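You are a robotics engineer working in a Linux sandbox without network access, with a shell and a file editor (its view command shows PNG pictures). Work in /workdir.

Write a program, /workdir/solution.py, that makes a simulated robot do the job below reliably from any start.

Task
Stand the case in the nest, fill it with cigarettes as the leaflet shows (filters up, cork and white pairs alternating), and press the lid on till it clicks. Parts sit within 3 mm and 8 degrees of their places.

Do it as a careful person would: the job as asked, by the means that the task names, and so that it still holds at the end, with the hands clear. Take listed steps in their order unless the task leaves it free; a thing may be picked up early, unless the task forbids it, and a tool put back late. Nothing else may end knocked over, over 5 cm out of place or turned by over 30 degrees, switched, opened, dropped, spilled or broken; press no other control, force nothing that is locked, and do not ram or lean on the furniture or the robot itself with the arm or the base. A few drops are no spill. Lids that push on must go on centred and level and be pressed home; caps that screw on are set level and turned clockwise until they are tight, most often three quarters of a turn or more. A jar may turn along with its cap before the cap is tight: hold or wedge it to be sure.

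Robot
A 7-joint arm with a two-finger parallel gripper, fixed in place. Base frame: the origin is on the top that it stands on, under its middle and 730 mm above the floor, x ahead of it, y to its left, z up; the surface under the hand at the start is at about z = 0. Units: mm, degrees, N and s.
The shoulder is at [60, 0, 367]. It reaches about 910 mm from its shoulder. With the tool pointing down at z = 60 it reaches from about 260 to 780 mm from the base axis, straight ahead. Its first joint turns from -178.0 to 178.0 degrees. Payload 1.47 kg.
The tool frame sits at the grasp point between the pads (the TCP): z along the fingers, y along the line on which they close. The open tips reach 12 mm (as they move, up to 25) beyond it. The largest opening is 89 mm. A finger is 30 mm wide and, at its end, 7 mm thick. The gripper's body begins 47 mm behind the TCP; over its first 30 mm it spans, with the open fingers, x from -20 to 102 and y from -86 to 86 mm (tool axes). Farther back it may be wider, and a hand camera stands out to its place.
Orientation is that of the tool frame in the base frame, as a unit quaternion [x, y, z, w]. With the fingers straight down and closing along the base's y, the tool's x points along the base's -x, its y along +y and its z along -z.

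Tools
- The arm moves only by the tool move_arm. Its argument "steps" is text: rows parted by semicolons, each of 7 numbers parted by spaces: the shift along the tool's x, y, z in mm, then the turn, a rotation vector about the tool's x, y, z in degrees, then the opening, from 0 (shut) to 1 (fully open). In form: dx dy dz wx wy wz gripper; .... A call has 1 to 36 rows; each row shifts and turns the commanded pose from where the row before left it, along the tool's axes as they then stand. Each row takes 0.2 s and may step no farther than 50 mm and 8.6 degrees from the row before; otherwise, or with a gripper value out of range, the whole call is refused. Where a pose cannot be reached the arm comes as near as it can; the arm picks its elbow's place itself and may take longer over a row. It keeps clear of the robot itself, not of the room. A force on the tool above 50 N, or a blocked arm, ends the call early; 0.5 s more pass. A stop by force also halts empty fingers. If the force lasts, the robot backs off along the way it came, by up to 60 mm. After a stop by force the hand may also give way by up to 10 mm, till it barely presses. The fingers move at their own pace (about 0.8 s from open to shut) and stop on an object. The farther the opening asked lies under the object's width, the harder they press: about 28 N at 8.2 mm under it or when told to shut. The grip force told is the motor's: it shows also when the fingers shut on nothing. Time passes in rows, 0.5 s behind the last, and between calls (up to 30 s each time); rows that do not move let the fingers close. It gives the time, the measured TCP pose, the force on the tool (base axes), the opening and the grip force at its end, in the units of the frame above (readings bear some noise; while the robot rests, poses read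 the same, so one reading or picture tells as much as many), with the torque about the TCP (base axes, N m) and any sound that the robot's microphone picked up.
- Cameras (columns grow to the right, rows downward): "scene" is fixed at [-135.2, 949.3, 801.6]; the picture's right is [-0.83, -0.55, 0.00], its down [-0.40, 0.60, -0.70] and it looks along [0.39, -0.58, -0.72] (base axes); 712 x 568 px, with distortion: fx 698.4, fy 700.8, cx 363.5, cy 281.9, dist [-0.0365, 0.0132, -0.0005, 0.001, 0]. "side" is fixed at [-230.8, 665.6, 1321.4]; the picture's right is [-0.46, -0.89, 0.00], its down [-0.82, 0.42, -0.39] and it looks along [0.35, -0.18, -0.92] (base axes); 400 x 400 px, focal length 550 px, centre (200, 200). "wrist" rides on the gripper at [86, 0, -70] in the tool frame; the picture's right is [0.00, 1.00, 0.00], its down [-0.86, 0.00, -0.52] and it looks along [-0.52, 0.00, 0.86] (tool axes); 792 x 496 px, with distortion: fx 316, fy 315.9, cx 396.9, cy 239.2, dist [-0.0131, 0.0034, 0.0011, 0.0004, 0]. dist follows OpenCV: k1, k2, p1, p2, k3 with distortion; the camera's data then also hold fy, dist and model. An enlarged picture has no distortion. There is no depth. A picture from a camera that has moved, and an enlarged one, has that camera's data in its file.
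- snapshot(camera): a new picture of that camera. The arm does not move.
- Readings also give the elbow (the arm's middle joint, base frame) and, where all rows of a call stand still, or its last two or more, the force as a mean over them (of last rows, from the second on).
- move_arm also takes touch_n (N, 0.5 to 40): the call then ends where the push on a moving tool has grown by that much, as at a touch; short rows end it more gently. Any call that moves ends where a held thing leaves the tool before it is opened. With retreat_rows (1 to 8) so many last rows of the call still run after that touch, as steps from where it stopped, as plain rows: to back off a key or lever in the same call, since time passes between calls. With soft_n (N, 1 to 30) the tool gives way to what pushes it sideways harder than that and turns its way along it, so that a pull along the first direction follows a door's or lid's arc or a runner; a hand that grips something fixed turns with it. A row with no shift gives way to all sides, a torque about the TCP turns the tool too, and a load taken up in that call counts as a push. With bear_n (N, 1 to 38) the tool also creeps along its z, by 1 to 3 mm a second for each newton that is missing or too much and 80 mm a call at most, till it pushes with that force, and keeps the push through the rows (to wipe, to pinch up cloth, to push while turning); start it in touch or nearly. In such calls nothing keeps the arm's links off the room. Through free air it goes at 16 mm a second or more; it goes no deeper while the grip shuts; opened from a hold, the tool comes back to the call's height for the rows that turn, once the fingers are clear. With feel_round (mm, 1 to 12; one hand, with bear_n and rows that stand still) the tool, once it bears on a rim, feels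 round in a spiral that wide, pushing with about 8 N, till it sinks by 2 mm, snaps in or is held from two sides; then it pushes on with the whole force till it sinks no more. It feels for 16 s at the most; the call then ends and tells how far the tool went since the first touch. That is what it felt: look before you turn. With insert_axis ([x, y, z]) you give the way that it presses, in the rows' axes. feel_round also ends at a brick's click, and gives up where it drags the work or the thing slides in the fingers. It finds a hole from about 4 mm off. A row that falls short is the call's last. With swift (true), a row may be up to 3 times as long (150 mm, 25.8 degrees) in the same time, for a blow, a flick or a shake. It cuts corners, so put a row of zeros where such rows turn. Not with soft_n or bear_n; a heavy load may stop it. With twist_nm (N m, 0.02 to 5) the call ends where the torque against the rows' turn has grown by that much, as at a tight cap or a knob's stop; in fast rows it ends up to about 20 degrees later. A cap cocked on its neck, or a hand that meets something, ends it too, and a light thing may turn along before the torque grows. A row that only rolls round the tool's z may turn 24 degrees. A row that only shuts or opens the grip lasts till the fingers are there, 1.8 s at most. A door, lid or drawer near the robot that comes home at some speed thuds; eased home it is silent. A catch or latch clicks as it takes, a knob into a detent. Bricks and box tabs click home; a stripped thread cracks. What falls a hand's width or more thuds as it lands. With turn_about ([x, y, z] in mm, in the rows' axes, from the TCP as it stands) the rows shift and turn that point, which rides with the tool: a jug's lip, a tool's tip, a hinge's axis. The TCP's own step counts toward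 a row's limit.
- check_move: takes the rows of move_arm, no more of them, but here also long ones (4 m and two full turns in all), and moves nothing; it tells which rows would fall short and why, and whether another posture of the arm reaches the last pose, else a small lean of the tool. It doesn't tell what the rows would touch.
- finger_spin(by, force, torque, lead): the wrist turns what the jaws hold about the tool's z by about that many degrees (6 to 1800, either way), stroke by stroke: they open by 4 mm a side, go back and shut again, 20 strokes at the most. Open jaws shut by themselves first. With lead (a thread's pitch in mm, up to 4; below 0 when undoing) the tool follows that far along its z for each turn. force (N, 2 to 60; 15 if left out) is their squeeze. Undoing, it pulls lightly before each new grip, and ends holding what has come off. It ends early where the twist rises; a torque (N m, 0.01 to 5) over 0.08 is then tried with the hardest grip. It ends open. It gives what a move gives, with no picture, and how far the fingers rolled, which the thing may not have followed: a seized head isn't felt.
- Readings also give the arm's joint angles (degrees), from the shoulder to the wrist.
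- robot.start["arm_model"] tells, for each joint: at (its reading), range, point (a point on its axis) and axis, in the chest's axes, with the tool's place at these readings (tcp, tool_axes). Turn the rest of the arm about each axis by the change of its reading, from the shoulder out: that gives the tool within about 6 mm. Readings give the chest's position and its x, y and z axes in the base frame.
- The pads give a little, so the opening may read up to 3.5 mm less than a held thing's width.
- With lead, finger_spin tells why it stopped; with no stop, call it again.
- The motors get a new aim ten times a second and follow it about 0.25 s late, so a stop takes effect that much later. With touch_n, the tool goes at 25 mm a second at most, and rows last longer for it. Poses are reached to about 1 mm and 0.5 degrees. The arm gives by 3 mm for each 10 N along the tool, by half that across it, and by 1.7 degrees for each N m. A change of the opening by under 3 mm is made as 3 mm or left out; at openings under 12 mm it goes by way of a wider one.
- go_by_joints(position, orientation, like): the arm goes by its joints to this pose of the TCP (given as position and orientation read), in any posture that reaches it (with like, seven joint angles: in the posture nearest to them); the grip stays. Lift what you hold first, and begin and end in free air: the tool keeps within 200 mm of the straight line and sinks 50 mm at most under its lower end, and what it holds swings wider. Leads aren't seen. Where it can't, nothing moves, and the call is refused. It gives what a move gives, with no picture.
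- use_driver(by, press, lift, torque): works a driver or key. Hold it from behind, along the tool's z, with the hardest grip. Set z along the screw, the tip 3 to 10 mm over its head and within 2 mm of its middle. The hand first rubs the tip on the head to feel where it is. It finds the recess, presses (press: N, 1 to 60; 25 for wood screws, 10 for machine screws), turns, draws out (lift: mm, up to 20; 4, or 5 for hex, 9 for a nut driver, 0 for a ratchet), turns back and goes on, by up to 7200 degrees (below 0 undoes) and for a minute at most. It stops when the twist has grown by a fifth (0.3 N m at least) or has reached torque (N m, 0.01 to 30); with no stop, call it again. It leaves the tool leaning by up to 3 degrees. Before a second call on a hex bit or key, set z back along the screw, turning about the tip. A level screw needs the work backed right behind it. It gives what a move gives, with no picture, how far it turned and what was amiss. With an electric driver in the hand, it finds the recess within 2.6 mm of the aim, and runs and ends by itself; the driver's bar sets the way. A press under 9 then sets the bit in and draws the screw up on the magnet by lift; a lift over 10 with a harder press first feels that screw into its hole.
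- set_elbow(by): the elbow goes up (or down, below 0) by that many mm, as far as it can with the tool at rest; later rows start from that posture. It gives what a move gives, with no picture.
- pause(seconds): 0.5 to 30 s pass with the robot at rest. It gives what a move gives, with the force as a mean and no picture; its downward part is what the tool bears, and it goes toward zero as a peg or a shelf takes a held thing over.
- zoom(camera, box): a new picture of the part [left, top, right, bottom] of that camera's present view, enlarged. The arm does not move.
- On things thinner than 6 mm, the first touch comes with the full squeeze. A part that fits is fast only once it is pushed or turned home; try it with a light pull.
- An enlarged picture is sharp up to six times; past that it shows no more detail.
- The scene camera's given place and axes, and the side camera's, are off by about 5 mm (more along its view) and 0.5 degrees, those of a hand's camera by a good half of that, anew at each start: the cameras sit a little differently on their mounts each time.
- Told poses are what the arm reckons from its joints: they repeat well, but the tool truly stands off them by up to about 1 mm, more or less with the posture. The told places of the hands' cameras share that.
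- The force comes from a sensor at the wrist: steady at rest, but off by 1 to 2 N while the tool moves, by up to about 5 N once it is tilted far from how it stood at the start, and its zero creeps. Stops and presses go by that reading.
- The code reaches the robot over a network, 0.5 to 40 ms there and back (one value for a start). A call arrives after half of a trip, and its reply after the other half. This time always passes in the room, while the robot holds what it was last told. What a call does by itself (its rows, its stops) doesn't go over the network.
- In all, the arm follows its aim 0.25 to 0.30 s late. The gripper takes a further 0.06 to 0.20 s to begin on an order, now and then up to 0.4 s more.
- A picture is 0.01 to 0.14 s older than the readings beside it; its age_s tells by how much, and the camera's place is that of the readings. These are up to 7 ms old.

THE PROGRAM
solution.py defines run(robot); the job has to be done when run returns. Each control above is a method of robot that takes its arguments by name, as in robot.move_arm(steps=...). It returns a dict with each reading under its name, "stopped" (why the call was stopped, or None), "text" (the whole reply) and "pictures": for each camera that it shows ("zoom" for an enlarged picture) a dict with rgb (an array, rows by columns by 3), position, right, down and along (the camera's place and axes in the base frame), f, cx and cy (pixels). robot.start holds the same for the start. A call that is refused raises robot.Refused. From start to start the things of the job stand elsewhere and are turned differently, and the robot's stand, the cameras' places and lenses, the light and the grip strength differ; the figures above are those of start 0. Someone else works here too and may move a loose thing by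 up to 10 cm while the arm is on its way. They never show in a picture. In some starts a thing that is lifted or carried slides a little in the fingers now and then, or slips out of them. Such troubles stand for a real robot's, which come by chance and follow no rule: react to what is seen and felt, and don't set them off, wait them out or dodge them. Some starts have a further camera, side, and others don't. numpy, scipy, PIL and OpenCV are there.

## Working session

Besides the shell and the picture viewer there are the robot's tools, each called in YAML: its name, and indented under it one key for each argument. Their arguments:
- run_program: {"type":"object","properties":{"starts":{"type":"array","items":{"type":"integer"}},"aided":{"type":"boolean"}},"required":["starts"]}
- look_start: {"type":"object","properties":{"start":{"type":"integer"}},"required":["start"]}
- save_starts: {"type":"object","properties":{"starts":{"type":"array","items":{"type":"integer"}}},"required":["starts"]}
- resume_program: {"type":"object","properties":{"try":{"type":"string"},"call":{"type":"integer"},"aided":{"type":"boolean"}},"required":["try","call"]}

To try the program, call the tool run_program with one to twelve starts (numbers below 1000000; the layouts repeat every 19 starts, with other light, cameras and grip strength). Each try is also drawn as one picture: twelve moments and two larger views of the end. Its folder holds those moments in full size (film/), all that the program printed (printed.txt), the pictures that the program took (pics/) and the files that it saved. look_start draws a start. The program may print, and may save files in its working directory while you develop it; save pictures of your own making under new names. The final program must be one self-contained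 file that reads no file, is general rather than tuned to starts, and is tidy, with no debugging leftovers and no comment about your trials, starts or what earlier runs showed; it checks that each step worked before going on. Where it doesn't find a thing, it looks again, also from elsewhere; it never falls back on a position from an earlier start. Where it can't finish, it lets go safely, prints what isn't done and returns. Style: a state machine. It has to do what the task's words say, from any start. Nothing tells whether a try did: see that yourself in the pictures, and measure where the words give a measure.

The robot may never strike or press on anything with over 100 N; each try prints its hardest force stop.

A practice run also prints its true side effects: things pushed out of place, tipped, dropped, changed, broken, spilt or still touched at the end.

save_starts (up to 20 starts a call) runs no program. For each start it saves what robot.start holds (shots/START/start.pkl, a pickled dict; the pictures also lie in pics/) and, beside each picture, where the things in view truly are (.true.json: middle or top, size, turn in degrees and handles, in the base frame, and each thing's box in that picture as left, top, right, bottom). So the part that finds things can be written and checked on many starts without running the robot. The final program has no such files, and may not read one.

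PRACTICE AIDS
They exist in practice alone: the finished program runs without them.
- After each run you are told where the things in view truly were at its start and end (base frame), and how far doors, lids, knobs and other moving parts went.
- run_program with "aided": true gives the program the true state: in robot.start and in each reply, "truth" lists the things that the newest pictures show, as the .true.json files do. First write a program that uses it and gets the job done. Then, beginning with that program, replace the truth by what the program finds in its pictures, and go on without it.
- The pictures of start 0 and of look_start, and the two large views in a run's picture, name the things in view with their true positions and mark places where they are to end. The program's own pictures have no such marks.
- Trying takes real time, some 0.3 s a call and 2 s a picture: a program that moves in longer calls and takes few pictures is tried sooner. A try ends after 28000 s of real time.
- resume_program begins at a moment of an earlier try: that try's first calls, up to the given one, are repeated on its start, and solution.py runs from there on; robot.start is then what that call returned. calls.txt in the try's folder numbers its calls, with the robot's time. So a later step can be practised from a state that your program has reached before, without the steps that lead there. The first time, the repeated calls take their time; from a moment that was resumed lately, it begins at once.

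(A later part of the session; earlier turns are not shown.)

```bash
cd /workdir/dev; cat p5_bench.py p6_planner.py
```

```text
# ---------------------------------------------------------------- the bench


class Thing:
    """A thing of the job, with its pose as last seen; sure is cleared when that pose is in doubt.

    It moves along with its base, which is the thing that it stands in, or the arm."""

    def __init__(self, shape, frame, base=None):
        self.shape, self.sure = shape, True
        self.put(frame, base)

    def put(self, frame, base=None):
        self.base = base
        self.frame = frame

    @property
    def frame(self):
        return self.base.frame @ self.local if self.base else self.local

    @frame.setter
    def frame(self, frame):
        self.local = inverse(self.base.frame) @ frame if self.base else frame

    @property
    def centre(self):
        return self.shape.centre(self.frame)

    @property
    def corners(self):
        return carry(self.frame, self.shape.corners)

    @property
    def rise(self):
        """How far it has to be lifted to come free."""
        rim = self.base.corners[:, 2].max() if isinstance(self.base, Thing) else 0
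        return max(50, rim + 15 - self.corners[:, 2].min())

    def solids(self):
        return self.shape.solids(self.frame)

    def rides(self, other):
        return self.base is other or (isinstance(self.base, Thing) and self.base.rides(other))


class Ground:
    """A map of the table top: how far round each spot it is bare, and how high other things are heaped."""

    def __init__(self, views, known):
        ticks = np.arange(-950, 951, 10.0)
        self.grid = np.stack(np.meshgrid(ticks, ticks, [0.0], indexing="ij"), -1)[:, :, 0]
        witnesses = votes = 0
        for view in views:
            shown = view.shows(self.grid, blinds=[box.grown(6) for box in known])
            witnesses, votes = witnesses + shown, votes + shown * (view.sample("table", view.project(self.grid)) > 0)
        self.bare = 10 * cv2.distanceTransform(np.uint8(votes > 0), cv2.DIST_L2, 3)
        heaped = cv2.morphologyEx(np.uint8((witnesses > 0) & (votes == 0)), cv2.MORPH_OPEN, np.ones((3, 3)))
        self.heap = np.minimum(20 * cv2.distanceTransform(heaped, cv2.DIST_L2, 3), 55)

    def depth(self, points):
        """How deep the points reach into a heap."""
        cells = np.clip(np.round((points[:, :2] + 950) / 10).astype(int), 0, len(self.heap) - 1)
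        return max(0, (self.heap[cells[:, 0], cells[:, 1]] - points[:, 2]).max())


class Bench:
    """All that is known about the things round the robot, and which of them is in the fingers."""

    def __init__(self):
        self.things, self.cigarettes, self.stands = [], [], []
        self.leaflet = self.nest = self.case = self.lid = self.ground = self.held = None

    def add(self, shape, frame, base=None):
        self.things.append(Thing(shape, frame, base))
        return self.things[-1]

    def pack(self, thing):
        """The thing with all that moves along with it."""
        return [other for other in self.things if thing and (other is thing or other.rides(thing))]

    def bulk(self, thing):
        """The blocks of the thing's pack, in its own frame."""
        return [box.at(inverse(thing.frame)) for other in self.pack(thing) for box in other.solids()]

    def obstacles(self, *ignored):
        standing = [thing for thing in self.things if thing.sure or not isinstance(thing.shape, Cigarette)]
        ignored = [*ignored, *self.pack(self.held)]
        return ROBOT_STAND + [box for thing in standing if thing not in ignored for box in thing.solids()]

    def screens(self):
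        """The blocks that are tall enough to hide a thing altogether."""
        return ROBOT_STAND + [box.grown(12) for box in self.leaflet.solids()]

    def rivals(self, thing):
        """The other things that are known for sure and that might be taken for this one."""
        return [other for other in self.things
                if other is not thing and other.sure and other.shape.telltale == thing.shape.telltale and other is not self.leaflet]

    def suggestions(self, thing, views, area):
        """Rough poses for a thing that is sought, leaving out what is known to be something else."""
        masks = [box.grown(3) for other in self.rivals(thing) for box in other.solids()]
        if isinstance(thing.shape, Cigarette):
            return suggest_stick(thing.shape, [view.without(masks + self.screens()) for view in views], area, self.screens())
        return suggest(thing.shape, [view.without(masks) for view in views], area, self.screens())

    def seats(self, thing):
        """The free places that the thing can sit in, each as the thing that has it and as a pose."""
        seats = {CASE: [(self.nest, CASE_SEAT)], LID: [(self.case, LID_SEAT)]}.get(thing.shape, [])
        if isinstance(thing.shape, Cigarette):
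            seats = [(self.case, cell_seat(*cell)) for cell in CELLS]
            seats += [(stand, slot) for stand in self.stands for slot in stand.shape.slots]
        seats = [(base, base.frame @ seat) for base, seat in seats]
        return [(base, seat) for base, seat in seats
                if all(gap(seat, other.frame)[0] > 6 for other in self.rivals(thing))]

    def settle(self, thing, frame):
        """Note where a thing has been seen, and with that what it sits in."""
        thing.put(frame)
        thing.sure = True
        for base, seat in self.seats(thing):
            aside, above, leaning = seat_error(frame, seat)
            if aside < 5 and -5 < above < 28 and leaning < 12:
                thing.put(frame, base)
        if thing is self.case and self.sits(thing, 5):
            thing.frame = levelled(frame, CASE_HEIGHT)

    def sits(self, thing, within):
        """Whether the case or the lid is level in its seat, and less than within above it."""
        errors = [seat_error(thing.frame, seat) for base, seat in self.seats(thing) if base is thing.base]
        return any(above < within and leaning < 5 for _, above, leaning in errors)

    def filling(self):
        """The cigarettes that are down in a cell of their kind, by cell."""
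        inside = [thing for thing in self.cigarettes if thing.sure and thing.base is self.case]
        return {cell: thing for thing, (cell, kind) in itertools.product(inside, CELLS.items())
                if thing.shape.kind == kind and np.linalg.norm((thing.local - cell_seat(*cell))[:3, 3] / (5, 5, 3.5)) < 1}

    def free_spots(self, shoulder, thing, count=3):
        """Bare places within easy reach where the thing can be set down."""
        grid = self.ground.grid.reshape(-1, 3)
        radius = np.linalg.norm(grid[:, :2] - shoulder[:2], axis=1)
        grid, radius, bare = (values[(radius > 330) & (radius < 640)] for values in (grid, radius, self.ground.bare.ravel()))
        room = np.min([box.distance(grid) for box in self.obstacles(thing)] + [bare + 10], axis=0)
        worth = np.minimum(room, 120) - 0.2 * np.abs(radius - 480) - 0.03 * np.linalg.norm(grid - self.nest.centre, axis=1)
        worth[room < thing.shape.radius + 12] = -np.inf
        spots = []
        while len(spots) < count and worth.max() > -np.inf:
            spots.append(grid[worth.argmax()])
            worth[np.linalg.norm(grid - spots[-1], axis=1) < 80] = -np.inf
        return spots


def seat_error(frame, seat):
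    """How far a pose is from a seat: sideways, upwards, and in the angle of its upright axis."""
    frame = inverse(seat) @ frame
    return np.hypot(*frame[:2, 3]), frame[2, 3], tilt(frame)


def around(place, by):
    return [place + by * np.array(corner) for corner in itertools.product((-1, 1), repeat=2)]


def find_stands(views, area):
    """The poses of the two stands, by kind; empty where they are not both seen."""
    places = likely_places(views, "wood", 15, 150, area, 4)
    found = [[search(shape, views, around(place, 20), 14, keep=2)[0] for place in places] for shape in STANDS.values()]
    pairs = [pair for pair in itertools.product(*found) if gap(pair[0][0], pair[1][0])[0] > 150]
    best = max(pairs, key=lambda pair: pair[0][1] + pair[1][1], default=())
    stands = {kind: frame for kind, (frame, _) in zip(STANDS, best) if paint_match(STANDS[kind], frame, views) > 0.42}
    return stands if len(stands) == len(STANDS) else {}


def identify_stand(shape, guess, slots, views):
    """The pose of a stand near the guess, made exact by the cigarettes that it has in these slots."""
    def judge(frames):
        return sum(score(CIGARETTES[shape.kind], frames @ slot, views) for slot in slots)

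    frame = shape.nearest_twin(search(shape, views, [guess[:2, 3]], 10, keep=2)[0][0], guess)
    return polish(shape, frame, judge, (5, 5, 0, 0, 0, 2), count=200)[0] if slots else frame


def find_leaflet(views, area):
    places = [near for place in likely_places(views, "paper", 100, 250, area, 2) for near in around(place, 45)]
    found = [frame for frame, _ in search(LEAFLET, views, places, 28, keep=3) if paint_match(LEAFLET, frame, views) > 0.45]
    return found[0] if found else None


def distinct(shape, found, views, least):
    """Of scored poses, the best one at each place, if it matches the views that well; the best come first."""
    kept = []
    for frame, _ in sorted(found, key=lambda result: -result[1]):
        apart = all(np.linalg.norm(shape.centre(frame) - shape.centre(other)) > 25 for other in kept)
        if apart and match(shape, frame, views) > least:
            kept.append(frame)
    return kept


def suggest(shape, views, area, blinds):
    """Rough poses of a loose thing, one for each place where the views may show it."""
    paint, height, size = shape.telltale
    places = likely_places(views, paint, height, size, area, 8, blinds)
    found = [search(shape, views, around(place, 20) if size > 120 else [place], 11, shape.floors, keep=1)[0] for place in places]
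    return distinct(shape, found, views, 0.15)


def suggest_stick(shape, views, area, blinds):
    """Rough poses of a cigarette that may lie or lean anywhere, on the table or on another thing."""
    places = [np.r_[place, height] for height, count in ((4, 6), (15, 3), (30, 3), (50, 2), (90, 2), (118, 1))
              for place in likely_places(views, "streak", height, 22, area, count, blinds)]
    return distinct(shape, search_stick(shape, views, places, keep=4), views, 0.12)


# ---------------------------------------------------------------- planning

APPROACH, HOVER, TALLEST = 55.0, 70.0, 112.0


def clearance(balls, boxes, enough=25.0, floor=0.0):
    """The least distance from the balls to the blocks and the table, counted up to enough."""
    bottoms = balls[:, 2] - balls[:, 3]
    least = min(enough, bottoms.min() - floor)
    low, high = (balls[:, :3] - balls[:, 3:]).min(0) - enough, (balls[:, :3] + balls[:, 3:]).max(0) + enough
    for box in boxes:
        if (box.bounds[0] < high).all() and (box.bounds[1] > low).all():
            near = balls[bottoms < box.bounds[1][2] + enough]
            least = min(least, (box.distance(near[:, :3]) - near[:, 3]).min())
    return least


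@functools.cache
def sweep_balls(opening, width=None):
    """The room that the hand needs to come in open, and then to shut on that width."""
    hand = hand_balls(opening)
    shut = [skin_balls(finger_boxes(width), 7, 0)] if width else []
    return np.vstack([hand, hand - (0, 0, APPROACH / 2, 0), *shut])


class Planner:
    """Chooses grasps and ways that the arm can reach and that touch nothing."""

    def __init__(self, arm, bench):
        self.arm, self.bench, self.kinematics = arm, bench, arm.kinematics
        self.random = np.random.default_rng(0)
        self.whim = 0.0

    def load(self, thing, grip):
        return carry_balls(grip, skin_balls(self.bench.bulk(thing), 7, 0))

    def posture_along(self, poses, joints, boxes):
        """The joint angles at the end of the poses; None if the arm cannot follow them or is not clear."""
        for frame in poses:
            joints = self.kinematics.solve(frame, joints)
            if joints is None or clearance(self.kinematics.links(joints), boxes) < 12:
                return None
        return joints

    def way(self, start, joints, goal, balls, boxes, spare=1.0):
        """Poses from start to goal, up, round and down, with the joint angles at the end; or None."""
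        def room(poses, floor=0.0):
            return min(clearance(carry_balls(frame, balls), boxes, floor=floor) for frame in poses)

        def above(frame):
            rise = max(0, height - frame[2, 3])
            return shifted(frame, rise * (UP - inward * level(bearing(frame[:3, 3] - self.kinematics.shoulder))))

        if room([goal]) < spare:
            return None
        for height, inward in itertools.product((0, 190, 240, 290, 350, 420), (0, 0.6, -0.6)):
            first, last = above(start), above(goal)
            up = line(start, first) if gap(start, first)[0] else []
            down = line(last, goal) if gap(last, goal)[0] else []
            across = self.kinematics.swing(first, last)
            if room([first] + across, TALLEST * (len(across) > 2)) < 18 or room([start] + up) < min(8, room([start]) - 0.5):
                continue
            if down and room(down) < min(8, room([goal]) - 0.5):
                continue
            end = self.posture_along(up + across + down, joints, boxes)
            if end is not None:
                return up + across + down, end
        return None

    def route(self, goal, spare):
        """A way from where the tool is to the goal, for the hand and what it holds; or None."""
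        bench, arm = self.bench, self.arm
        balls = hand_balls(arm.opening)
        if bench.held:
            balls = np.vstack([balls, self.load(bench.held, bench.held.local)])
        found = self.way(arm.aim, arm.joints, goal, balls, bench.obstacles(), spare)
        return found and found[0]

    def strain(self, tools):
        """For many tool poses at once: how awkward each is for the arm; infinite if out of the question."""
        lean = np.degrees(np.arccos(np.clip(-tools[..., 2, 2], -1, 1)))
        wrist = tools[..., :3, 3] - 300 * tools[..., :3, 2] - self.kinematics.shoulder
        stretch = np.linalg.norm(wrist, axis=-1)
        roll = np.abs(wrap(np.degrees(np.arctan2(wrist[..., 1], wrist[..., 0])
                                      - np.arctan2(tools[..., 0, 1], -tools[..., 1, 1]))))
        cost = lean / 10 + np.maximum(stretch - 660, 0) / 10 + np.maximum(300 - stretch, 0) / 15
        cost += roll / 150 + np.maximum(roll - 130, 0) / 8
        return np.where((lean < 68) & (stretch > 170) & (stretch < 750) & (roll < 170), cost, np.inf)

    def stance(self, tool, grasp, rise, boxes):
        """What it costs to stand at a grasp, back off from it and rise, with the joint angles; or None."""
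        sweep = carry_balls(tool, sweep_balls(grasp.opening, grasp.width))
        room = clearance(sweep, boxes, enough=10)
        joints = self.kinematics.plain_posture(tool) if room > 0.6 else None
        if joints is None or any(self.posture_along(line(tool, end), joints, boxes) is None
                                 for end in (backed(tool, APPROACH), raised(tool, rise))):
            return None
        return 10 - room + self.bench.ground.depth(sweep) / 3, joints

    def choose(self, thing, goals, sight=None):
        """The best grasp that serves both where the thing is and at one of the goals, with that goal; or None.

        sight is a point that the hand's camera should see on the way down."""
        grasps, bulk, boxes = thing.shape.grasps, self.bench.bulk(thing), self.bench.obstacles(*self.bench.pack(thing))
        picks, holds = thing.frame @ [grasp.tool for grasp in grasps], np.array([grasp.held for grasp in grasps])
        costs = self.strain(picks) - [grasp.worth for grasp in grasps] + self.whim * self.random.random(len(grasps))
        usable = np.flatnonzero(costs < np.inf)
        costs = costs[usable] + self.strain(np.array(goals)[:, None] @ holds[usable])

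        @functools.cache
        def picking(k):
            own = clearance(carry_balls(grasps[k].tool, sweep_balls(grasps[k].opening)), bulk, floor=-np.inf)
            return self.stance(picks[k], grasps[k], thing.rise, boxes) if own > 2.5 else None

        best, lowest, trials, hopeless = None, np.inf, 0, set()
        for g, n in zip(*np.unravel_index(np.argsort(costs, axis=None), costs.shape)):
            k = usable[n]
            if costs[g, n] >= lowest or trials > (100 if best else 1500):
                break
            kind = (g, holds[k, :3, :3].tobytes())
            if kind in hopeless or not picking(k) or costs[g, n] + picking(k)[0] >= lowest:
                continue
            trials += 1
            tool = goals[g] @ holds[k]
            placing = self.stance(tool, grasps[k], HOVER, boxes)
            if placing:
                eye = carry(raised(tool, HOVER / 2), CAMERA_MOUNT[:3, 3])
                blind = sight is not None and any(box.hides(eye, sight[None])[0] for box in boxes)
                cost = costs[g, n] + picking(k)[0] + placing[0] + 4 * blind
                if cost >= lowest:
                    continue
                balls = np.vstack([hand_balls(grasps[k].width), self.load(thing, inverse(holds[k]))])
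                if self.way(raised(picks[k], thing.rise), picking(k)[1], raised(tool, HOVER), balls, boxes):
                    best, lowest = (grasps[k], goals[g]), cost
                else:
                    hopeless.add(kind)
                    trials += 30
        return best

    def placing(self, goals, grasp):
        """The best of the goals that the held thing can be brought to; or None."""
        tools = np.array(goals) @ inverse(self.bench.held.local)
        costs = self.strain(tools)
        for k in np.argsort(costs)[:np.isfinite(costs).sum()]:
            if self.stance(tools[k], grasp, HOVER, self.bench.obstacles()) and self.route(raised(tools[k], HOVER), 1):
                return goals[k]
        return None

    def waystations(self, thing):
        """Lists of poses where the thing can be set down to be taken anew, the more useful list first."""
        shape, shoulder = thing.shape, self.kinematics.shoulder
        spots = self.bench.free_spots(shoulder, thing)
        if isinstance(shape, Cigarette):
            standing = [seat @ twin for base, seat in self.bench.seats(thing) for twin in shape.twins[::2] if base in self.bench.stands]
        else:
            standing = [shape.resting(np.eye(4), *spot[:2], yaw) for spot in spots for yaw in range(0, 360, 30)]
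        lying = [shape.resting(pose(turn([90, 0, 0])) @ twin, *spot[:2], bearing(spot - shoulder) + yaw)
                 for spot in spots for twin in shape.twins[::len(shape.twins) // 2] for yaw in (60, 90, 120, 240, 270, 300)]
        return [goals for goals in (standing, lying) if goals]

    def viewpoints(self, target, distance, turns, pitch=0):
        """For each turn away from straight out: tool poses from which the hand's camera sees the target."""
        azimuth = bearing(target - self.kinematics.shoulder)
        aside = CAMERA_MOUNT[0, 3] - 0.34 * (distance - CAMERA_MOUNT[2, 3])
        for angle in turns:
            leaning = [turn(level(azimuth - 90) * lean) @ hand_axes(azimuth + angle, pitch) for lean in (0, 15, 30, 45, -20)]
            tools = [pose(axes, target - axes @ (aside, 0, distance)) for axes in leaning]
            yield [tool for tool in tools if not any(box.hides(carry(tool, CAMERA_MOUNT[:3, 3]), target[None])[0]
                                                     for box in self.bench.screens())]

    def go(self, goal, spare=1.0):
        """Move the tool by a free way to a goal that has that much room to spare; False if there is none."""
        arm = self.arm
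        route = self.route(goal, spare)
        if route and not arm.follow(route):
            raise Setback("the arm was stopped on its way")
        return bool(route)

    def go_home(self, azimuth):
        """Rise above everything and take up the plain posture."""
        arm, shoulder = self.arm, self.kinematics.shoulder
        homes = [pose(hand_axes(azimuth, 28), np.r_[shoulder[:2], 400] + level(azimuth) * radius) for radius in (400, 470, 540)]
        home = next((home for home in homes if self.go(home)), None)
        if home is None:
            out = arm.tool[:3, 3] - shoulder
            arm.slide(UP * max(0, 400 - arm.tool[2, 3]) - level(bearing(out)) * max(0, np.hypot(*out[:2]) - 600), 40)
            arm.untwist(homes[0])
        else:
            arm.untwist(home, 45)
```

```bash
cd /workdir/dev; cat p7_eyes.py
```

```text
# ---------------------------------------------------------------- looking


class Eyes:
    """Takes pictures, and keeps the poses of the things on the bench up to date."""

    def __init__(self, robot, arm, bench, planner):
        self.robot, self.arm, self.bench, self.planner = robot, arm, bench, planner
        self.cameras = {"wrist": Camera(), "scene": Camera()}
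        self.lenses = {name: View(robot.start["pictures"][name], camera) for name, camera in self.cameras.items()}
        self.mount = inverse(arm.tool) @ self.lenses["wrist"].told

    def view(self, name, picture):
        arm = self.arm
        hand = hand_boxes(arm.width) if name == "scene" else finger_boxes(arm.width) + HAND_BODY[:1]
        blinds = [box.at(arm.tool) for box in hand]
        if name == "scene":
            blinds += [Box(ball[:3] - 0.8 * ball[3], ball[:3] + 0.8 * ball[3]) for ball in arm.kinematics.links(arm.joints)]
        return View(picture, self.cameras[name], blinds)

    def past_load(self, view):
        """The view with what the fingers hold blanked out."""
        return view.without([box.grown(1.5) for thing in self.bench.pack(self.bench.held) for box in thing.solids()])

    def wide(self, name="wrist"):
        return self.past_load(self.view(name, self.robot.snapshot(camera=name)["pictures"][name]))

    def close(self, points, margin, name="wrist"):
        """An enlarged view of the points, with margin mm round them."""
        lens = self.lenses[name]
        eye = self.arm.tool @ self.mount @ lens.camera.offset if name == "wrist" else lens.frame
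        pixels = lens.project(points, eye)
        border = margin * lens.focal / np.linalg.norm(points.mean(0) - eye[:3, 3])
        size = lens.size * np.clip(((np.ptp(pixels, axis=0) + 2 * border) / lens.size).max(), 1 / 6, 1)
        corner = np.clip((pixels.min(0) + pixels.max(0) - size) / 2, 0, lens.size - size)
        reply = self.robot.zoom(camera=name, box=[int(value) for value in (*corner, *(corner + size))])
        return self.view(name, reply["pictures"]["zoom"])

    def visit(self, target, distance, count, turns=(-50, 50, 0, -100, 100), pitch=0):
        """Stop at up to count places from which the hand's camera sees the target."""
        held = self.bench.held
        if held:
            distance += carry(held.local, held.shape.corners)[:, 2].max()
        if self.arm.joints[6] < 0:
            turns = [-angle for angle in turns]
        if self.planner.whim:
            turns = turns + self.planner.random.uniform(-40, 40) * np.ones(len(turns))
        for tools in self.planner.viewpoints(target, distance, turns, pitch):
            if count and any(self.planner.go(tool, spare=22) for tool in tools):
                count -= 1
                yield

    def scan(self, target):
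        """Wide views of the table round the target."""
        return [self.wide() for _ in self.visit(np.r_[target[:2], 30], 290, 2, (-45, 45, 0, -90, 90))]

    def study(self, thing, margin):
        """Enlarged views of the place where the thing is thought to be."""
        top = max(other.corners[:, 2].max() for other in self.bench.pack(thing))
        stops = self.visit(thing.centre, max(150, top + 100) - thing.centre[2], 2)
        return [self.past_load(self.close(thing.corners, margin)) for _ in stops]

    def survey(self, azimuth):
        """Wide views of the whole work place, from which the cameras' colours are learnt too."""
        views = []
        for angle in (-35, 0, 35):
            self.planner.go_home(azimuth + angle)
            views.append(self.wide())
        self.cameras["wrist"].table = table_colour(views)
        views.append(self.wide("scene"))
        self.cameras["scene"].table = table_colour(views[-1:])
        return views

    def calibrate(self):
        """Measure the nest from all sides, and with it how the hand's camera really sits."""
        nest, camera = self.bench.nest, self.cameras["wrist"]
        views = [self.close(nest.corners, 14) for _ in self.visit(nest.centre, 125, 3, (-110, 0, 110, -60, 60))]
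        views += [self.close(nest.corners, 14) for _ in self.visit(nest.centre, 110, 2, (-60, 60, 0, -120, 120), pitch=22)]
        if len(views) < 3:
            raise Setback("the nest cannot be seen from enough sides")
        camera.offset = np.eye(4)
        frame = search(NEST, views, [nest.centre[:2]], 6, keep=1)[0][0]
        frame, share = fit_edges(NEST, frame, views, ON_THE_TABLE, 8, camera=camera)
        if share < 0.75 or match(NEST, frame, views) < 0.5:
            camera.offset = np.eye(4)
            raise Setback("the nest is not where it was seen")
        nest.frame = frame
        self.calibrate_scene()

    def calibrate_scene(self):
        """Shift the scene camera so that it sees the nest where the hand's camera does."""
        nest, camera = self.bench.nest, self.cameras["scene"]
        view = self.close(nest.corners, 35, "scene")
        seen = search(NEST, [view], [nest.centre[:2]], 9, keep=1)[0][0]
        camera.offset = inverse(view.told) @ shifted(view.frame, nest.centre - NEST.centre(seen))
        fit_edges(NEST, nest.frame, [view], FIXED, 5, camera=camera)
        camera.doubt = (1, 1, 1, 0.03, 0.03, 0.1)

    def measure_stand(self, stand):
        views = self.scan(stand.centre)
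        slots = [thing.local for thing in self.bench.cigarettes if thing.base is stand and thing.sure]
        frame = identify_stand(stand.shape, stand.frame, slots, views) if views else None
        return frame if views and match(stand.shape, frame, views, self.bench.obstacles(stand)) > 0.42 else None

    def measure_block(self, thing):
        """The pose of the nest, the case or the lid. The last two look alike, so a poor fit is tried for the other."""
        bench, shape, views = self.bench, thing.shape, self.study(thing, 28)
        if not views:
            return None
        double = {CASE: bench.lid, LID: bench.case}.get(shape)
        others = bench.obstacles(thing, *[double] * bool(double and not double.sure))
        frame, share = fit = identify(shape, thing.frame, views, others)
        if double and not double.sure and share < 0.7:
            rival = identify(double.shape, frame, views, others)
            if merit(double.shape, rival, views, others) > max(1.7, merit(shape, fit, views, others)):
                bench.settle(double, rival[0])
                return None
        return shape.nearest_twin(frame, thing.frame) if share > 0.5 and match(shape, frame, views, others) > 0.45 else None

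    def measure_cigarette(self, thing):
        """The pose of a cigarette that stands in a hole near by, or lies or leans there."""
        bench, shape, views = self.bench, thing.shape, self.study(thing, 45)
        if not views:
            return None
        others, taken = bench.obstacles(thing), [box for other in bench.rivals(thing) for box in other.solids()]
        holes = [seat for _, seat in bench.seats(thing) if np.linalg.norm(seat[:2, 3] - thing.centre[:2]) < 70]
        guesses = [thing.frame] + sorted(holes, key=lambda seat: -match(shape, seat, views, others))[:2]
        masked = [view.without([box.grown(2) for box in taken]) for view in views]
        guesses += [frame for frame, _ in search_stick(shape, masked, [thing.centre], keep=1)]
        fits = [identify_stick(shape, guess, views, others) for guess in guesses]
        fits = [(frame, share) for frame, share in fits if share > 0.5 and match(shape, frame, views, others) > 0.25
                and all(box.distance(carry(frame, STATIONS[:, None] * UP)).mean() > 3 for box in taken)]
        return max(fits, key=lambda fit: merit(shape, fit, views, others))[0] if fits else None

    def examine(self, thing, guess):
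        """Look closely at the place of the guess; True if the thing is there."""
        before, thing.frame = thing.frame, guess
        measure = self.measure_block
        if isinstance(thing.shape, Cigarette) or thing in self.bench.stands:
            measure = self.measure_stand if thing in self.bench.stands else self.measure_cigarette
        frame = measure(thing)
        if frame is None:
            thing.frame = before
        else:
            self.bench.settle(thing, frame)
        return frame is not None

    def locate(self, thing):
        """Measure the thing's pose: where it was last seen, else where its base has gone, else near by, else anywhere."""
        bench, thing.sure = self.bench, False
        if self.examine(thing, thing.frame):
            return
        if thing.base:
            before = thing.frame
            self.locate(thing.base)
            if gap(before, thing.frame)[0] > 5 and self.examine(thing, thing.frame):
                return
        near, middle = thing.centre, bench.nest.centre
        everywhere = [stand.centre for stand in bench.stands] + [middle]
        for targets, area in (([near], (*near[:2], 220)), (everywhere, (*middle[:2], 600))):
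            views = [view for target in targets for view in self.scan(target)] + [self.wide("scene")]
            for guess in bench.suggestions(thing, views, area)[:3]:
                if self.examine(thing, thing.shape.nearest_twin(guess, thing.frame)):
                    return
        raise Setback(f"the {thing.shape.name} is not to be found")

    def update(self, *things):
        """Locate those of the things that are in doubt."""
        for thing in things:
            if not thing.sure:
                self.locate(thing)

    def confirm(self, thing, view, doubt, hunt):
        """Refine the pose of a thing that should be in the view; a setback if it is not there."""
        views, others = [self.past_load(view)], self.bench.obstacles(thing)
        frame, share = refine(thing.shape, thing.frame, views, doubt, hunt, others)
        thing.sure = share > 0.45 and match(thing.shape, frame, views, others) > 0.1
        if not thing.sure:
            raise Setback(f"the {thing.shape.name} is not where it was seen")
        thing.frame = frame

    def compare(self, target):
        """Measure how the held thing sits in the fingers, and where the target under it is, if there is one."""
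        bench, thing = self.bench, self.bench.held
        points = np.vstack([thing.corners] + ([target.solids()[-1].corners()] if target else []))
        views = [self.close(points, 8)]
        if target:
            self.confirm(target, views[0], IN_THE_NEST if target.base else ON_THE_TABLE, 2.5)
            scene = self.close(points, 10, "scene")
            camera, before = scene.camera, scene.camera.offset
            if fit_edges(target.shape, target.frame, [self.past_load(scene)], FIXED, 2.5, bench.obstacles(target), camera=camera)[1] > 0.55:
                views.append(scene)
            else:
                camera.offset = before
        frame, share = refine(thing.shape, thing.frame, views, IN_THE_FINGERS, 5, bench.obstacles(), backed(self.arm.tool, -15))
        if share < 0.45:
            raise Setback(f"the {thing.shape.name} cannot be made out in the fingers")
        thing.frame = frame
```

```bash
cd /workdir/dev; cat p8_job.py z_dev.py
```

```text
# ---------------------------------------------------------------- the job

PATIENCE = 14
PRESS_FORCES = (12, 18, 24, 31, 38)


class Errand:
    """A thing that is to go to a seat: a pose in the target, or in the base frame if there is no target.

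    It is lined up at each of the heights over the seat, has to get within enough of the seat,
    and may fall by as much as drop if the fingers have no room to go lower."""

    def __init__(self, thing, target, seat, heights, enough, drop=0, sight=None):
        self.thing, self.target, self.seat, self.sight = thing, target, seat, sight
        self.heights, self.enough, self.drop = heights, enough, drop
        self.grasp, self.failures = None, 0

    @classmethod
    def aside(cls, thing, goal):
        """The errand of setting a thing down on the table, or a cigarette into a rack."""
        depth = (RACK_TOP - BOARD_TOP) * (isinstance(thing.shape, Cigarette) and tilt(goal) < 45)
        return cls(thing, None, goal, [depth + 20], depth / 2 + 5)

    def over(self, height):
        return raised(self.target.frame @ self.seat if self.target else self.seat, height)

    def tool_over(self, height):
        return self.over(height) @ inverse(self.thing.local)

    def goals(self):
        return [self.over(self.drop) @ twin for twin in self.thing.shape.twins]

    def adopt(self, goal):
        """Of the seat's twins, settle on the one that goes with this goal."""
        self.seat = self.seat @ inverse(self.over(self.drop)) @ goal


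class Job:
    """The state machine. Each state is a method that returns the next state.

    The main line is survey, calibrate, seat_case, fill, cover, press, finish. seat_case, fill and cover check
    their step; as long as it is not done they go by fetch, deliver and carry_on. A setback leads to recover."""

    def __init__(self, robot):
        self.robot, self.arm, self.bench = robot, Arm(robot), Bench()
        self.planner = Planner(self.arm, self.bench)
        self.eyes = Eyes(robot, self.arm, self.bench, self.planner)
        self.errand, self.calibrated = None, False
        self.progress = self.tries = self.presses = 0

    def run(self):
        state = self.survey
        while state and self.tries < 2 * PATIENCE:
            try:
                state = state()
            except (Setback, self.robot.Refused) as setback:
                print(f"{state.__name__}: {setback}")
                self.tries += 1
                state = self.recover
        self.report()

    def note_progress(self, steps):
        if steps > self.progress:
            self.progress, self.tries, self.planner.whim = steps, 0, 0

    # ---- states

    def survey(self):
        """Find all things roughly."""
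        bench, eyes, scene = self.bench, self.eyes, self.eyes.lenses["scene"].frame
        watched = scene[:3, 3] - scene[:3, 2] * scene[2, 3] / scene[2, 2]
        bench.things = []
        self.arm.open_to(FULL_OPENING)
        views = eyes.survey(bearing(watched - self.arm.kinematics.shoulder) + 20 * np.sin(2.0 * self.tries))
        stands = find_stands(views, (*watched[:2], 800))
        if not stands:
            raise Setback("the stands are not to be found")
        middle = np.mean([frame[:2, 3] for frame in stands.values()], axis=0)
        leaflet = find_leaflet(views, (*middle, 450))
        if leaflet is None:
            raise Setback("the leaflet is not to be found")
        bench.leaflet = bench.add(LEAFLET, leaflet)
        bench.stands = [bench.add(STANDS[kind], frame) for kind, frame in stands.items()]
        bench.cigarettes = [bench.add(CIGARETTES[stand.shape.kind], stand.frame @ slot, stand)
                            for stand in bench.stands for slot in stand.shape.slots]
        for stand in bench.stands:
            views += eyes.scan(stand.centre)
        found = []
        for shape in (NEST, CASE, LID):
            guesses = bench.suggestions(Thing(shape, None), views, (*middle, 550))
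            if not guesses:
                raise Setback(f"the {shape.name} is not to be found")
            found.append(bench.add(shape, guesses[0]))
        bench.nest, bench.case, bench.lid = found
        bench.ground = Ground(views, bench.obstacles())
        return self.calibrate

    def calibrate(self):
        """Learn how the cameras sit, then measure the things that the hand will come near."""
        bench = self.bench
        self.eyes.calibrate()
        bench.case.sure = bench.lid.sure = False
        for thing in (*bench.stands, bench.lid):
            self.eyes.locate(thing)
        self.calibrated = True
        return self.seat_case

    def seat_case(self):
        bench = self.bench
        self.eyes.update(bench.nest, bench.case)
        if bench.sits(bench.case, 5):
            return self.fill
        self.errand = Errand(bench.case, bench.nest, CASE_SEAT, [58, 33], 10)
        return self.fetch

    def fill(self):
        bench, shoulder = self.bench, self.arm.kinematics.shoulder
        self.eyes.update(*bench.stands, *bench.cigarettes)
        filling = bench.filling()
        self.note_progress(1 + len(filling))
        empty = [cell for cell in CELLS if cell not in filling]
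        if not empty:
            return self.cover
        mouths = {cell: carry(bench.case.frame @ cell_seat(*cell), UP * (CASE_HEIGHT - CASE_FLOOR + 1))
                  for cell in empty if cell[0] == empty[0][0]}
        cell = min(mouths, key=lambda cell: np.linalg.norm(mouths[cell] - shoulder))
        spare = [thing for thing in bench.cigarettes if thing.shape.kind == CELLS[cell] and thing not in filling.values()]
        cigarette = min(spare, key=lambda thing: (thing.base in bench.stands, np.linalg.norm(thing.centre - shoulder)))
        self.errand = Errand(cigarette, bench.case, cell_seat(*cell), [114, 76], 54, drop=41, sight=mouths[cell])
        return self.fetch

    def cover(self):
        bench = self.bench
        self.eyes.locate(bench.lid)
        if bench.sits(bench.lid, 5) and (self.arm.clicks or self.presses > 2):
            return self.finish
        if bench.sits(bench.lid, 7) and self.presses <= 2:
            return self.press
        self.arm.clicks = self.presses = 0
        self.errand = Errand(bench.lid, bench.case, LID_SEAT, [80, 54], 9)
        return self.fetch

    def press(self):
        """Press on the middle of the lid with the shut fingers, harder and harder till it clicks."""
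        arm, lid = self.arm, self.bench.lid
        above = carry(lid.frame, UP * LID_HEIGHT) + UP * (finger_reach(0) + 15)
        tools = [pose(hand_axes(bearing(lid.frame[:3, 0]) + angle), above) for angle in range(0, 360, 90)]
        arm.open_to(0)
        self.travel(*sorted(tools[::2], key=self.planner.strain), *tools[1::2])
        if arm.slide(-UP * 22, 2.5, touch_n=4):
            raise Setback("the fingers did not meet the lid")
        self.presses += 1
        for force in PRESS_FORCES:
            arm.follow([arm.aim] * 8, bear_n=force)
            if arm.clicks:
                break
        arm.slide(UP * 60)
        arm.open_to(FULL_OPENING)
        return self.cover

    def finish(self):
        """Get the hand well clear."""
        self.arm.slide(UP * max(0, 300 - self.arm.tool[2, 3]))

    def carry_on(self):
        """With empty fingers: go through the steps from the first, unless too many tries have failed."""
        if self.tries > PATIENCE:
            return self.finish
        return self.seat_case if self.calibrated else self.survey

    def fetch(self):
        """Pick up the errand's thing. If no grasp serves for its seat, it is to be set down in a handier way first."""
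        errand, thing = self.errand, self.errand.thing
        self.tries += 1
        plan = self.planner.choose(thing, errand.goals(), errand.sight)
        if plan:
            errand.adopt(plan[1])
        else:
            plan = next(filter(None, (self.planner.choose(thing, goals) for goals in self.planner.waystations(thing))), None)
            if not plan:
                thing.sure = False
                raise Setback(f"the {thing.shape.name} cannot be taken")
            errand = self.errand = Errand.aside(thing, plan[1])
        errand.grasp = plan[0]
        self.pick(thing, errand.grasp)
        return self.deliver

    def deliver(self):
        """Bring the held thing into its seat and let go."""
        bench, errand, thing = self.bench, self.errand, self.errand.thing
        self.lower()
        self.let_go()
        if errand.target is bench.case and isinstance(thing.shape, Cigarette):
            thing.put(errand.over(0), bench.case)
            self.eyes.confirm(thing, self.eyes.close(np.vstack([thing.corners[1::2], bench.case.solids()[-1].corners()]), 8), IN_A_CELL, 2)
        return self.carry_on

    def recover(self):
        """Get the hand clear and go on from what the setback has left."""
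        arm, bench, errand, thing = self.arm, self.bench, self.errand, self.bench.held
        self.planner.whim += 2
        if thing and not arm.holding:
            thing.put(raised(thing.frame, -thing.corners[:, 2].min()))
            bench.held, thing.sure = None, False
        arm.slide(UP * np.clip(280 - arm.tool[2, 3], 0, 60), 15)
        if not bench.held:
            return self.carry_on
        errand.failures += 1
        if errand.target and errand.failures <= 2:
            self.eyes.update(errand.target)
            goal = self.planner.placing(errand.goals(), errand.grasp)
            if goal is not None and (errand.target is bench.nest or bench.sits(bench.case, 5)):
                errand.adopt(goal)
                return self.deliver
        return self.park

    def park(self):
        """Set the held thing down, to begin with it anew."""
        errand, thing = self.errand, self.errand.thing
        for goals in self.planner.waystations(thing) if errand.failures <= 4 else ():
            goal = self.planner.placing(goals, errand.grasp)
            if goal is not None:
                self.errand = Errand.aside(thing, goal)
                self.errand.grasp, self.errand.failures = errand.grasp, errand.failures
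                return self.deliver
        return self.put_down

    def put_down(self):
        """Lower the held thing where it is till it touches, and let go."""
        self.arm.slide(-UP * self.bench.held.corners[:, 2].min(), 4, touch_n=3)
        self.let_go()
        return self.carry_on

    def report(self):
        """Print what is not done."""
        bench, undone = self.bench, []
        if not (self.calibrated and bench.sits(bench.case, 5)):
            undone.append("the case is not in the nest")
        missing = len(CELLS) - (len(bench.filling()) if self.calibrated else 0)
        if missing:
            undone.append(f"{missing} of the cells have no cigarette of their kind")
        if not (self.calibrated and bench.sits(bench.lid, 5) and self.arm.clicks):
            undone.append("the lid has not clicked home")
        print("Not done: " + "; ".join(undone) if undone else "Done: the case is filled and shut.")

    # ---- handling

    def travel(self, *goals):
        """Go to the first of the goals to which there is a free way."""
        if not any(map(self.planner.go, goals)):
            self.planner.go_home(bearing(self.arm.tool[:3, 3] - self.arm.kinematics.shoulder))
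            if not any(map(self.planner.go, goals)):
                raise Setback("there is no free way")

    def pick(self, thing, grasp):
        arm, bench, shape, rise = self.arm, self.bench, thing.shape, thing.rise
        arm.opening = grasp.opening
        self.travel(backed(thing.frame @ grasp.tool, APPROACH))
        self.eyes.confirm(thing, self.eyes.close(thing.corners, 16), IN_THE_RACK if thing.base in bench.stands else JUST_SEEN, 4)
        tool = thing.frame @ grasp.tool
        lined_up = backed(tool, APPROACH - 12)
        arm.follow(line(arm.aim, lined_up, 5) + line(lined_up, tool, 5), touch_n=5)
        arrived = gap(arm.tool, tool)[0] < 3.5
        if not (arrived and arm.grip(grasp.width, shape.squeeze)):
            thing.sure = False
            self.withdraw(grasp)
            raise Setback(f"the fingers {'missed' if arrived else 'met something on their way to'} the {shape.name}")
        across = arm.tool[:3, 1]
        thing.put(shifted(tool, across * (across @ (arm.tool - tool)[:3, 3])) @ inverse(grasp.held), arm)
        bench.held = thing
        if not arm.slide(UP * rise, 15):
            raise Setback(f"the {shape.name} does not come free")

    def lower(self):
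        """Line the held thing up over its seat, and lower it till it touches or the fingers have no more room."""
        arm, errand = self.arm, self.errand
        self.travel(errand.tool_over(errand.heights[0]))
        for offset in (0, 1.8, -1.8, 3.2, -3.2):
            for height in errand.heights[-1 if offset else 0:]:
                self.line_up(height)
            boxes, balls = self.bench.obstacles(), sweep_balls(errand.grasp.opening, errand.grasp.width)
            ends = range(-1, errand.drop + 1, 2)
            end = next((end for end in ends if clearance(carry_balls(errand.tool_over(end), balls), boxes) > 4), ends[-1])
            aside = offset * level(bearing(np.cross(arm.tool[:3, 1], UP)))
            start, inside, last = (shifted(errand.tool_over(z), aside) for z in (height, height - 16, end))
            arm.follow([start] + line(start, inside, 2) + line(inside, last, 5), touch_n=4)
            if arm.tool[2, 3] - errand.tool_over(0)[2, 3] < errand.enough:
                return
            arm.slide(UP * (start[2, 3] - arm.tool[2, 3]), 10)
        raise Setback(f"the {errand.thing.shape.name} does not go in")

    def line_up(self, height):
        """Bring the held thing to that height over its seat, and look till it is seen to be there."""
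        arm, errand = self.arm, self.errand
        for _ in range(4):
            expected = errand.tool_over(height)
            free = arm.move(expected, 5, touch_n=3)
            if not free:
                arm.slide(UP * 10)
            self.eyes.compare(errand.target)
            if free and gap(expected, errand.tool_over(height))[0] < 3:
                arm.move(errand.tool_over(height))
                return
        raise Setback(f"the {errand.thing.shape.name} cannot be lined up")

    def let_go(self):
        thing, self.bench.held = self.bench.held, None
        thing.put(thing.frame)
        thing.sure = False
        self.withdraw(self.errand.grasp)

    def withdraw(self, grasp):
        self.arm.open_to(grasp.opening)
        self.arm.slide(-self.arm.tool[:3, 2] * APPROACH)


def run(robot):
    Job(robot).run()


# ================= DEV ONLY
import pickle, time, builtins, traceback
np.set_printoptions(linewidth=200,precision=1,suppress=True)
LOG=[]; REC=[]; CTX={}
def log(*a):
    LOG.append(f"[{len(REC)-1}] "+' '.join(str(x) for x in a))
    if not CTX.get('replay'): open('log.txt','a').write(LOG[-1]+'\n')
def keep(n,k,r):
    REC.append(n)
    if 'truth' in r: CTX['truth']=r['truth']
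    if not CTX.get('replay'):
        with open('rec.pkl','ab') as f: pickle.dump((n,k,{**r,'pictures':{a:{**p,'rgb':cv2.imencode('.png',p['rgb'])[1]} for a,p in (r.get('pictures') or {}).items()}}),f)
class Rec:
    def __init__(s,robot): s.r=robot; s.start=robot.start; s.Refused=robot.Refused; keep('start',{},robot.start)
    def __getattr__(s,n):
        def f(**k):
            try: r=getattr(s.r,n)(**k)
            except s.Refused as e: keep(n,k,{'refused':str(e)}); log('REFUSED',n,e); raise
            keep(n,k,r)
            if r.get('stopped') or r.get('heard'): log('  REPLY',n,(r['stopped'] or '').replace('the force on the tool changed by as much as was asked','touch').split('; the commanded')[0][:160],r.get('position'),'|',r.get('heard'), r.get('contact_force'),r.get('width'))
            return r
        return f
def truth_err(shape,frame):
    T=CTX.get('truth')
    if T is None: return ''
    T=T['things'] if isinstance(T,dict) else T
    key={'case':'cigarette case','lid':'case lid','nest':'packing nest'}.get(shape.name,shape.name.replace(' stand',' tip stand').replace(' cig','-tipped cig'))
    c=[t for t in T if t['name']==key and 'centre' in t]
    if not c: return ''
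    t=min(c,key=lambda t:np.linalg.norm(shape.centre(frame)-t['centre']))
    return f"err {shape.centre(frame)-t['centre']} tilt {t['tilt']}"
def spy(cls,name,after):
    old=getattr(cls,name)
    def f(self,*a,**k):
        t0=time.process_time(); r=old(self,*a,**k); after(self,r,time.process_time()-t0,*a,**k); return r
    f.__name__=name; setattr(cls,name,f)
def desc(tag,shape,prior,fit,views,others):
    f,q=fit
    log(tag,shape.name,shape.centre(f),f'tilt {tilt(f):.1f} moved',shape.centre(f)-shape.centre(prior),f'{gap(shape.nearest_twin(f,prior),prior)[1]:.1f}deg q{q:.2f} m{match(shape,f,views,others):.2f}',truth_err(shape,f))
def pack(x):
    if isinstance(x,View): return ('view',x.index,x.name,x.camera.offset.copy(),x.camera.table,pack(x.blinds))
    if isinstance(x,Box): return ('box',x.low,x.high,x.frame)
    if isinstance(x,Shape): return ('shape',x.name)
    if isinstance(x,list): return [pack(y) for y in x]
    return x
def snap(tag,*a):
    if CTX.get('replay') and not CTX.get('snapto'): return
    with open(CTX.get('snapto','snaps.pkl'),'ab') as f: pickle.dump((len(REC)-1,tag.strip(),[pack(x) for x in a]),f)
_view=Eyes.view
def view(s,name,picture):
    v=_view(s,name,picture); v.index,v.name=len(REC)-1,name; return v
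Eyes.view=view
_sug=Bench.suggestions
def suggestions(s,thing,views,area):
    r=_sug(s,thing,views,area); snap('suggest',thing.shape,views,area,[b for o in s.rivals(thing) for b in o.solids()],s.screens(),r); return r
Bench.suggestions=suggestions
_refine=refine
def refine(shape,frame,views,doubt,hunt,others,about=None):
    r=_refine(shape,frame,views,doubt,hunt,others,about)
    tag={IN_THE_FINGERS:f'  held({len(views)})',IN_A_CELL:'incell',IN_THE_RACK:'racked',IN_THE_NEST:'  target',ON_THE_TABLE:'  target',JUST_SEEN:'confirm'}.get(doubt)
    if tag: desc(tag,shape,frame,r,views,others); snap(tag,shape,frame,views,doubt,hunt,others,about,r)
    return r
_ident=identify
def identify(shape,guess,views,others):
    r=_ident(shape,guess,views,others); desc('identify',shape,guess,r,views,others); snap('identify',shape,guess,views,others,r); return r
_ids=identify_stick
def identify_stick(shape,guess,views,others):
    r=_ids(shape,guess,views,others); desc('idstick',shape,guess,r,views,others); snap('idstick',shape,guess,views,others,r); return r
_idst=identify_stand
def identify_stand(shape,guess,slots,views):
    r=_idst(shape,guess,slots,views); desc('idstand',shape,guess,(r,0),views,()); return r
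_fit=fit_edges
def fit_edges(shape,frame,views,doubt,hunt,others=(),about=None,camera=None):
    r=_fit(shape,frame,views,doubt,hunt,others,about,camera)
    if camera and len(views)>2: desc('calib',shape,frame,r,views,others); snap('calib',shape,frame,views,r); log('  cam',camera.offset[:3,3],np.round(turn_vector(camera.offset[:3,:3])*10))
    return r
def _ch(s,r,t,thing,goals,sight=None):
    if not r: return log('choose',thing.shape.name,len(goals),'NONE',f'{t:.1f}s')
    a,b=thing.frame@r[0].tool,r[1]@r[0].held
    log('choose',thing.shape.name,len(goals),f'w{r[0].width:.0f}/{r[0].opening:.0f} skew {gap(r[0].tool,r[0].held)[1]:.0f} lean {180-tilt(a):.0f}/{180-tilt(b):.0f} head {bearing(a[:3,0]):.0f}/{bearing(b[:3,0]):.0f} to',r[1][:3,3],f'{t:.1f}s')
spy(Planner,'choose',_ch)
spy(Bench,'suggestions',lambda s,r,t,thing,v,a:log('suggest',thing.shape.name,*[thing.shape.centre(f).round() for f in r[:4]],f'{t:.1f}s',truth_err(thing.shape,r[0]) if r else ''))
spy(Arm,'grip',lambda s,r,t,*a:log('grip',r,s.width))
spy(Job,'lower',lambda s,r,t,*a,**k:log('lowered',s.bench.held.shape.name,s.bench.held.frame[:3,3],s.arm.force))
def print(*a): builtins.print(*a); log('PRINT',*a)
def run(robot):
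    t0=time.process_time()
    try: CTX['job']=job=Job(Rec(robot)); job.run()
    except Exception: log(traceback.format_exc()); builtins.print(traceback.format_exc()[-600:])
    finally:
        import resource
        builtins.print(f'calls {len(REC)} cpu {time.process_time()-t0:.0f} mem {resource.getrusage(0).ru_maxrss//1000}')
```

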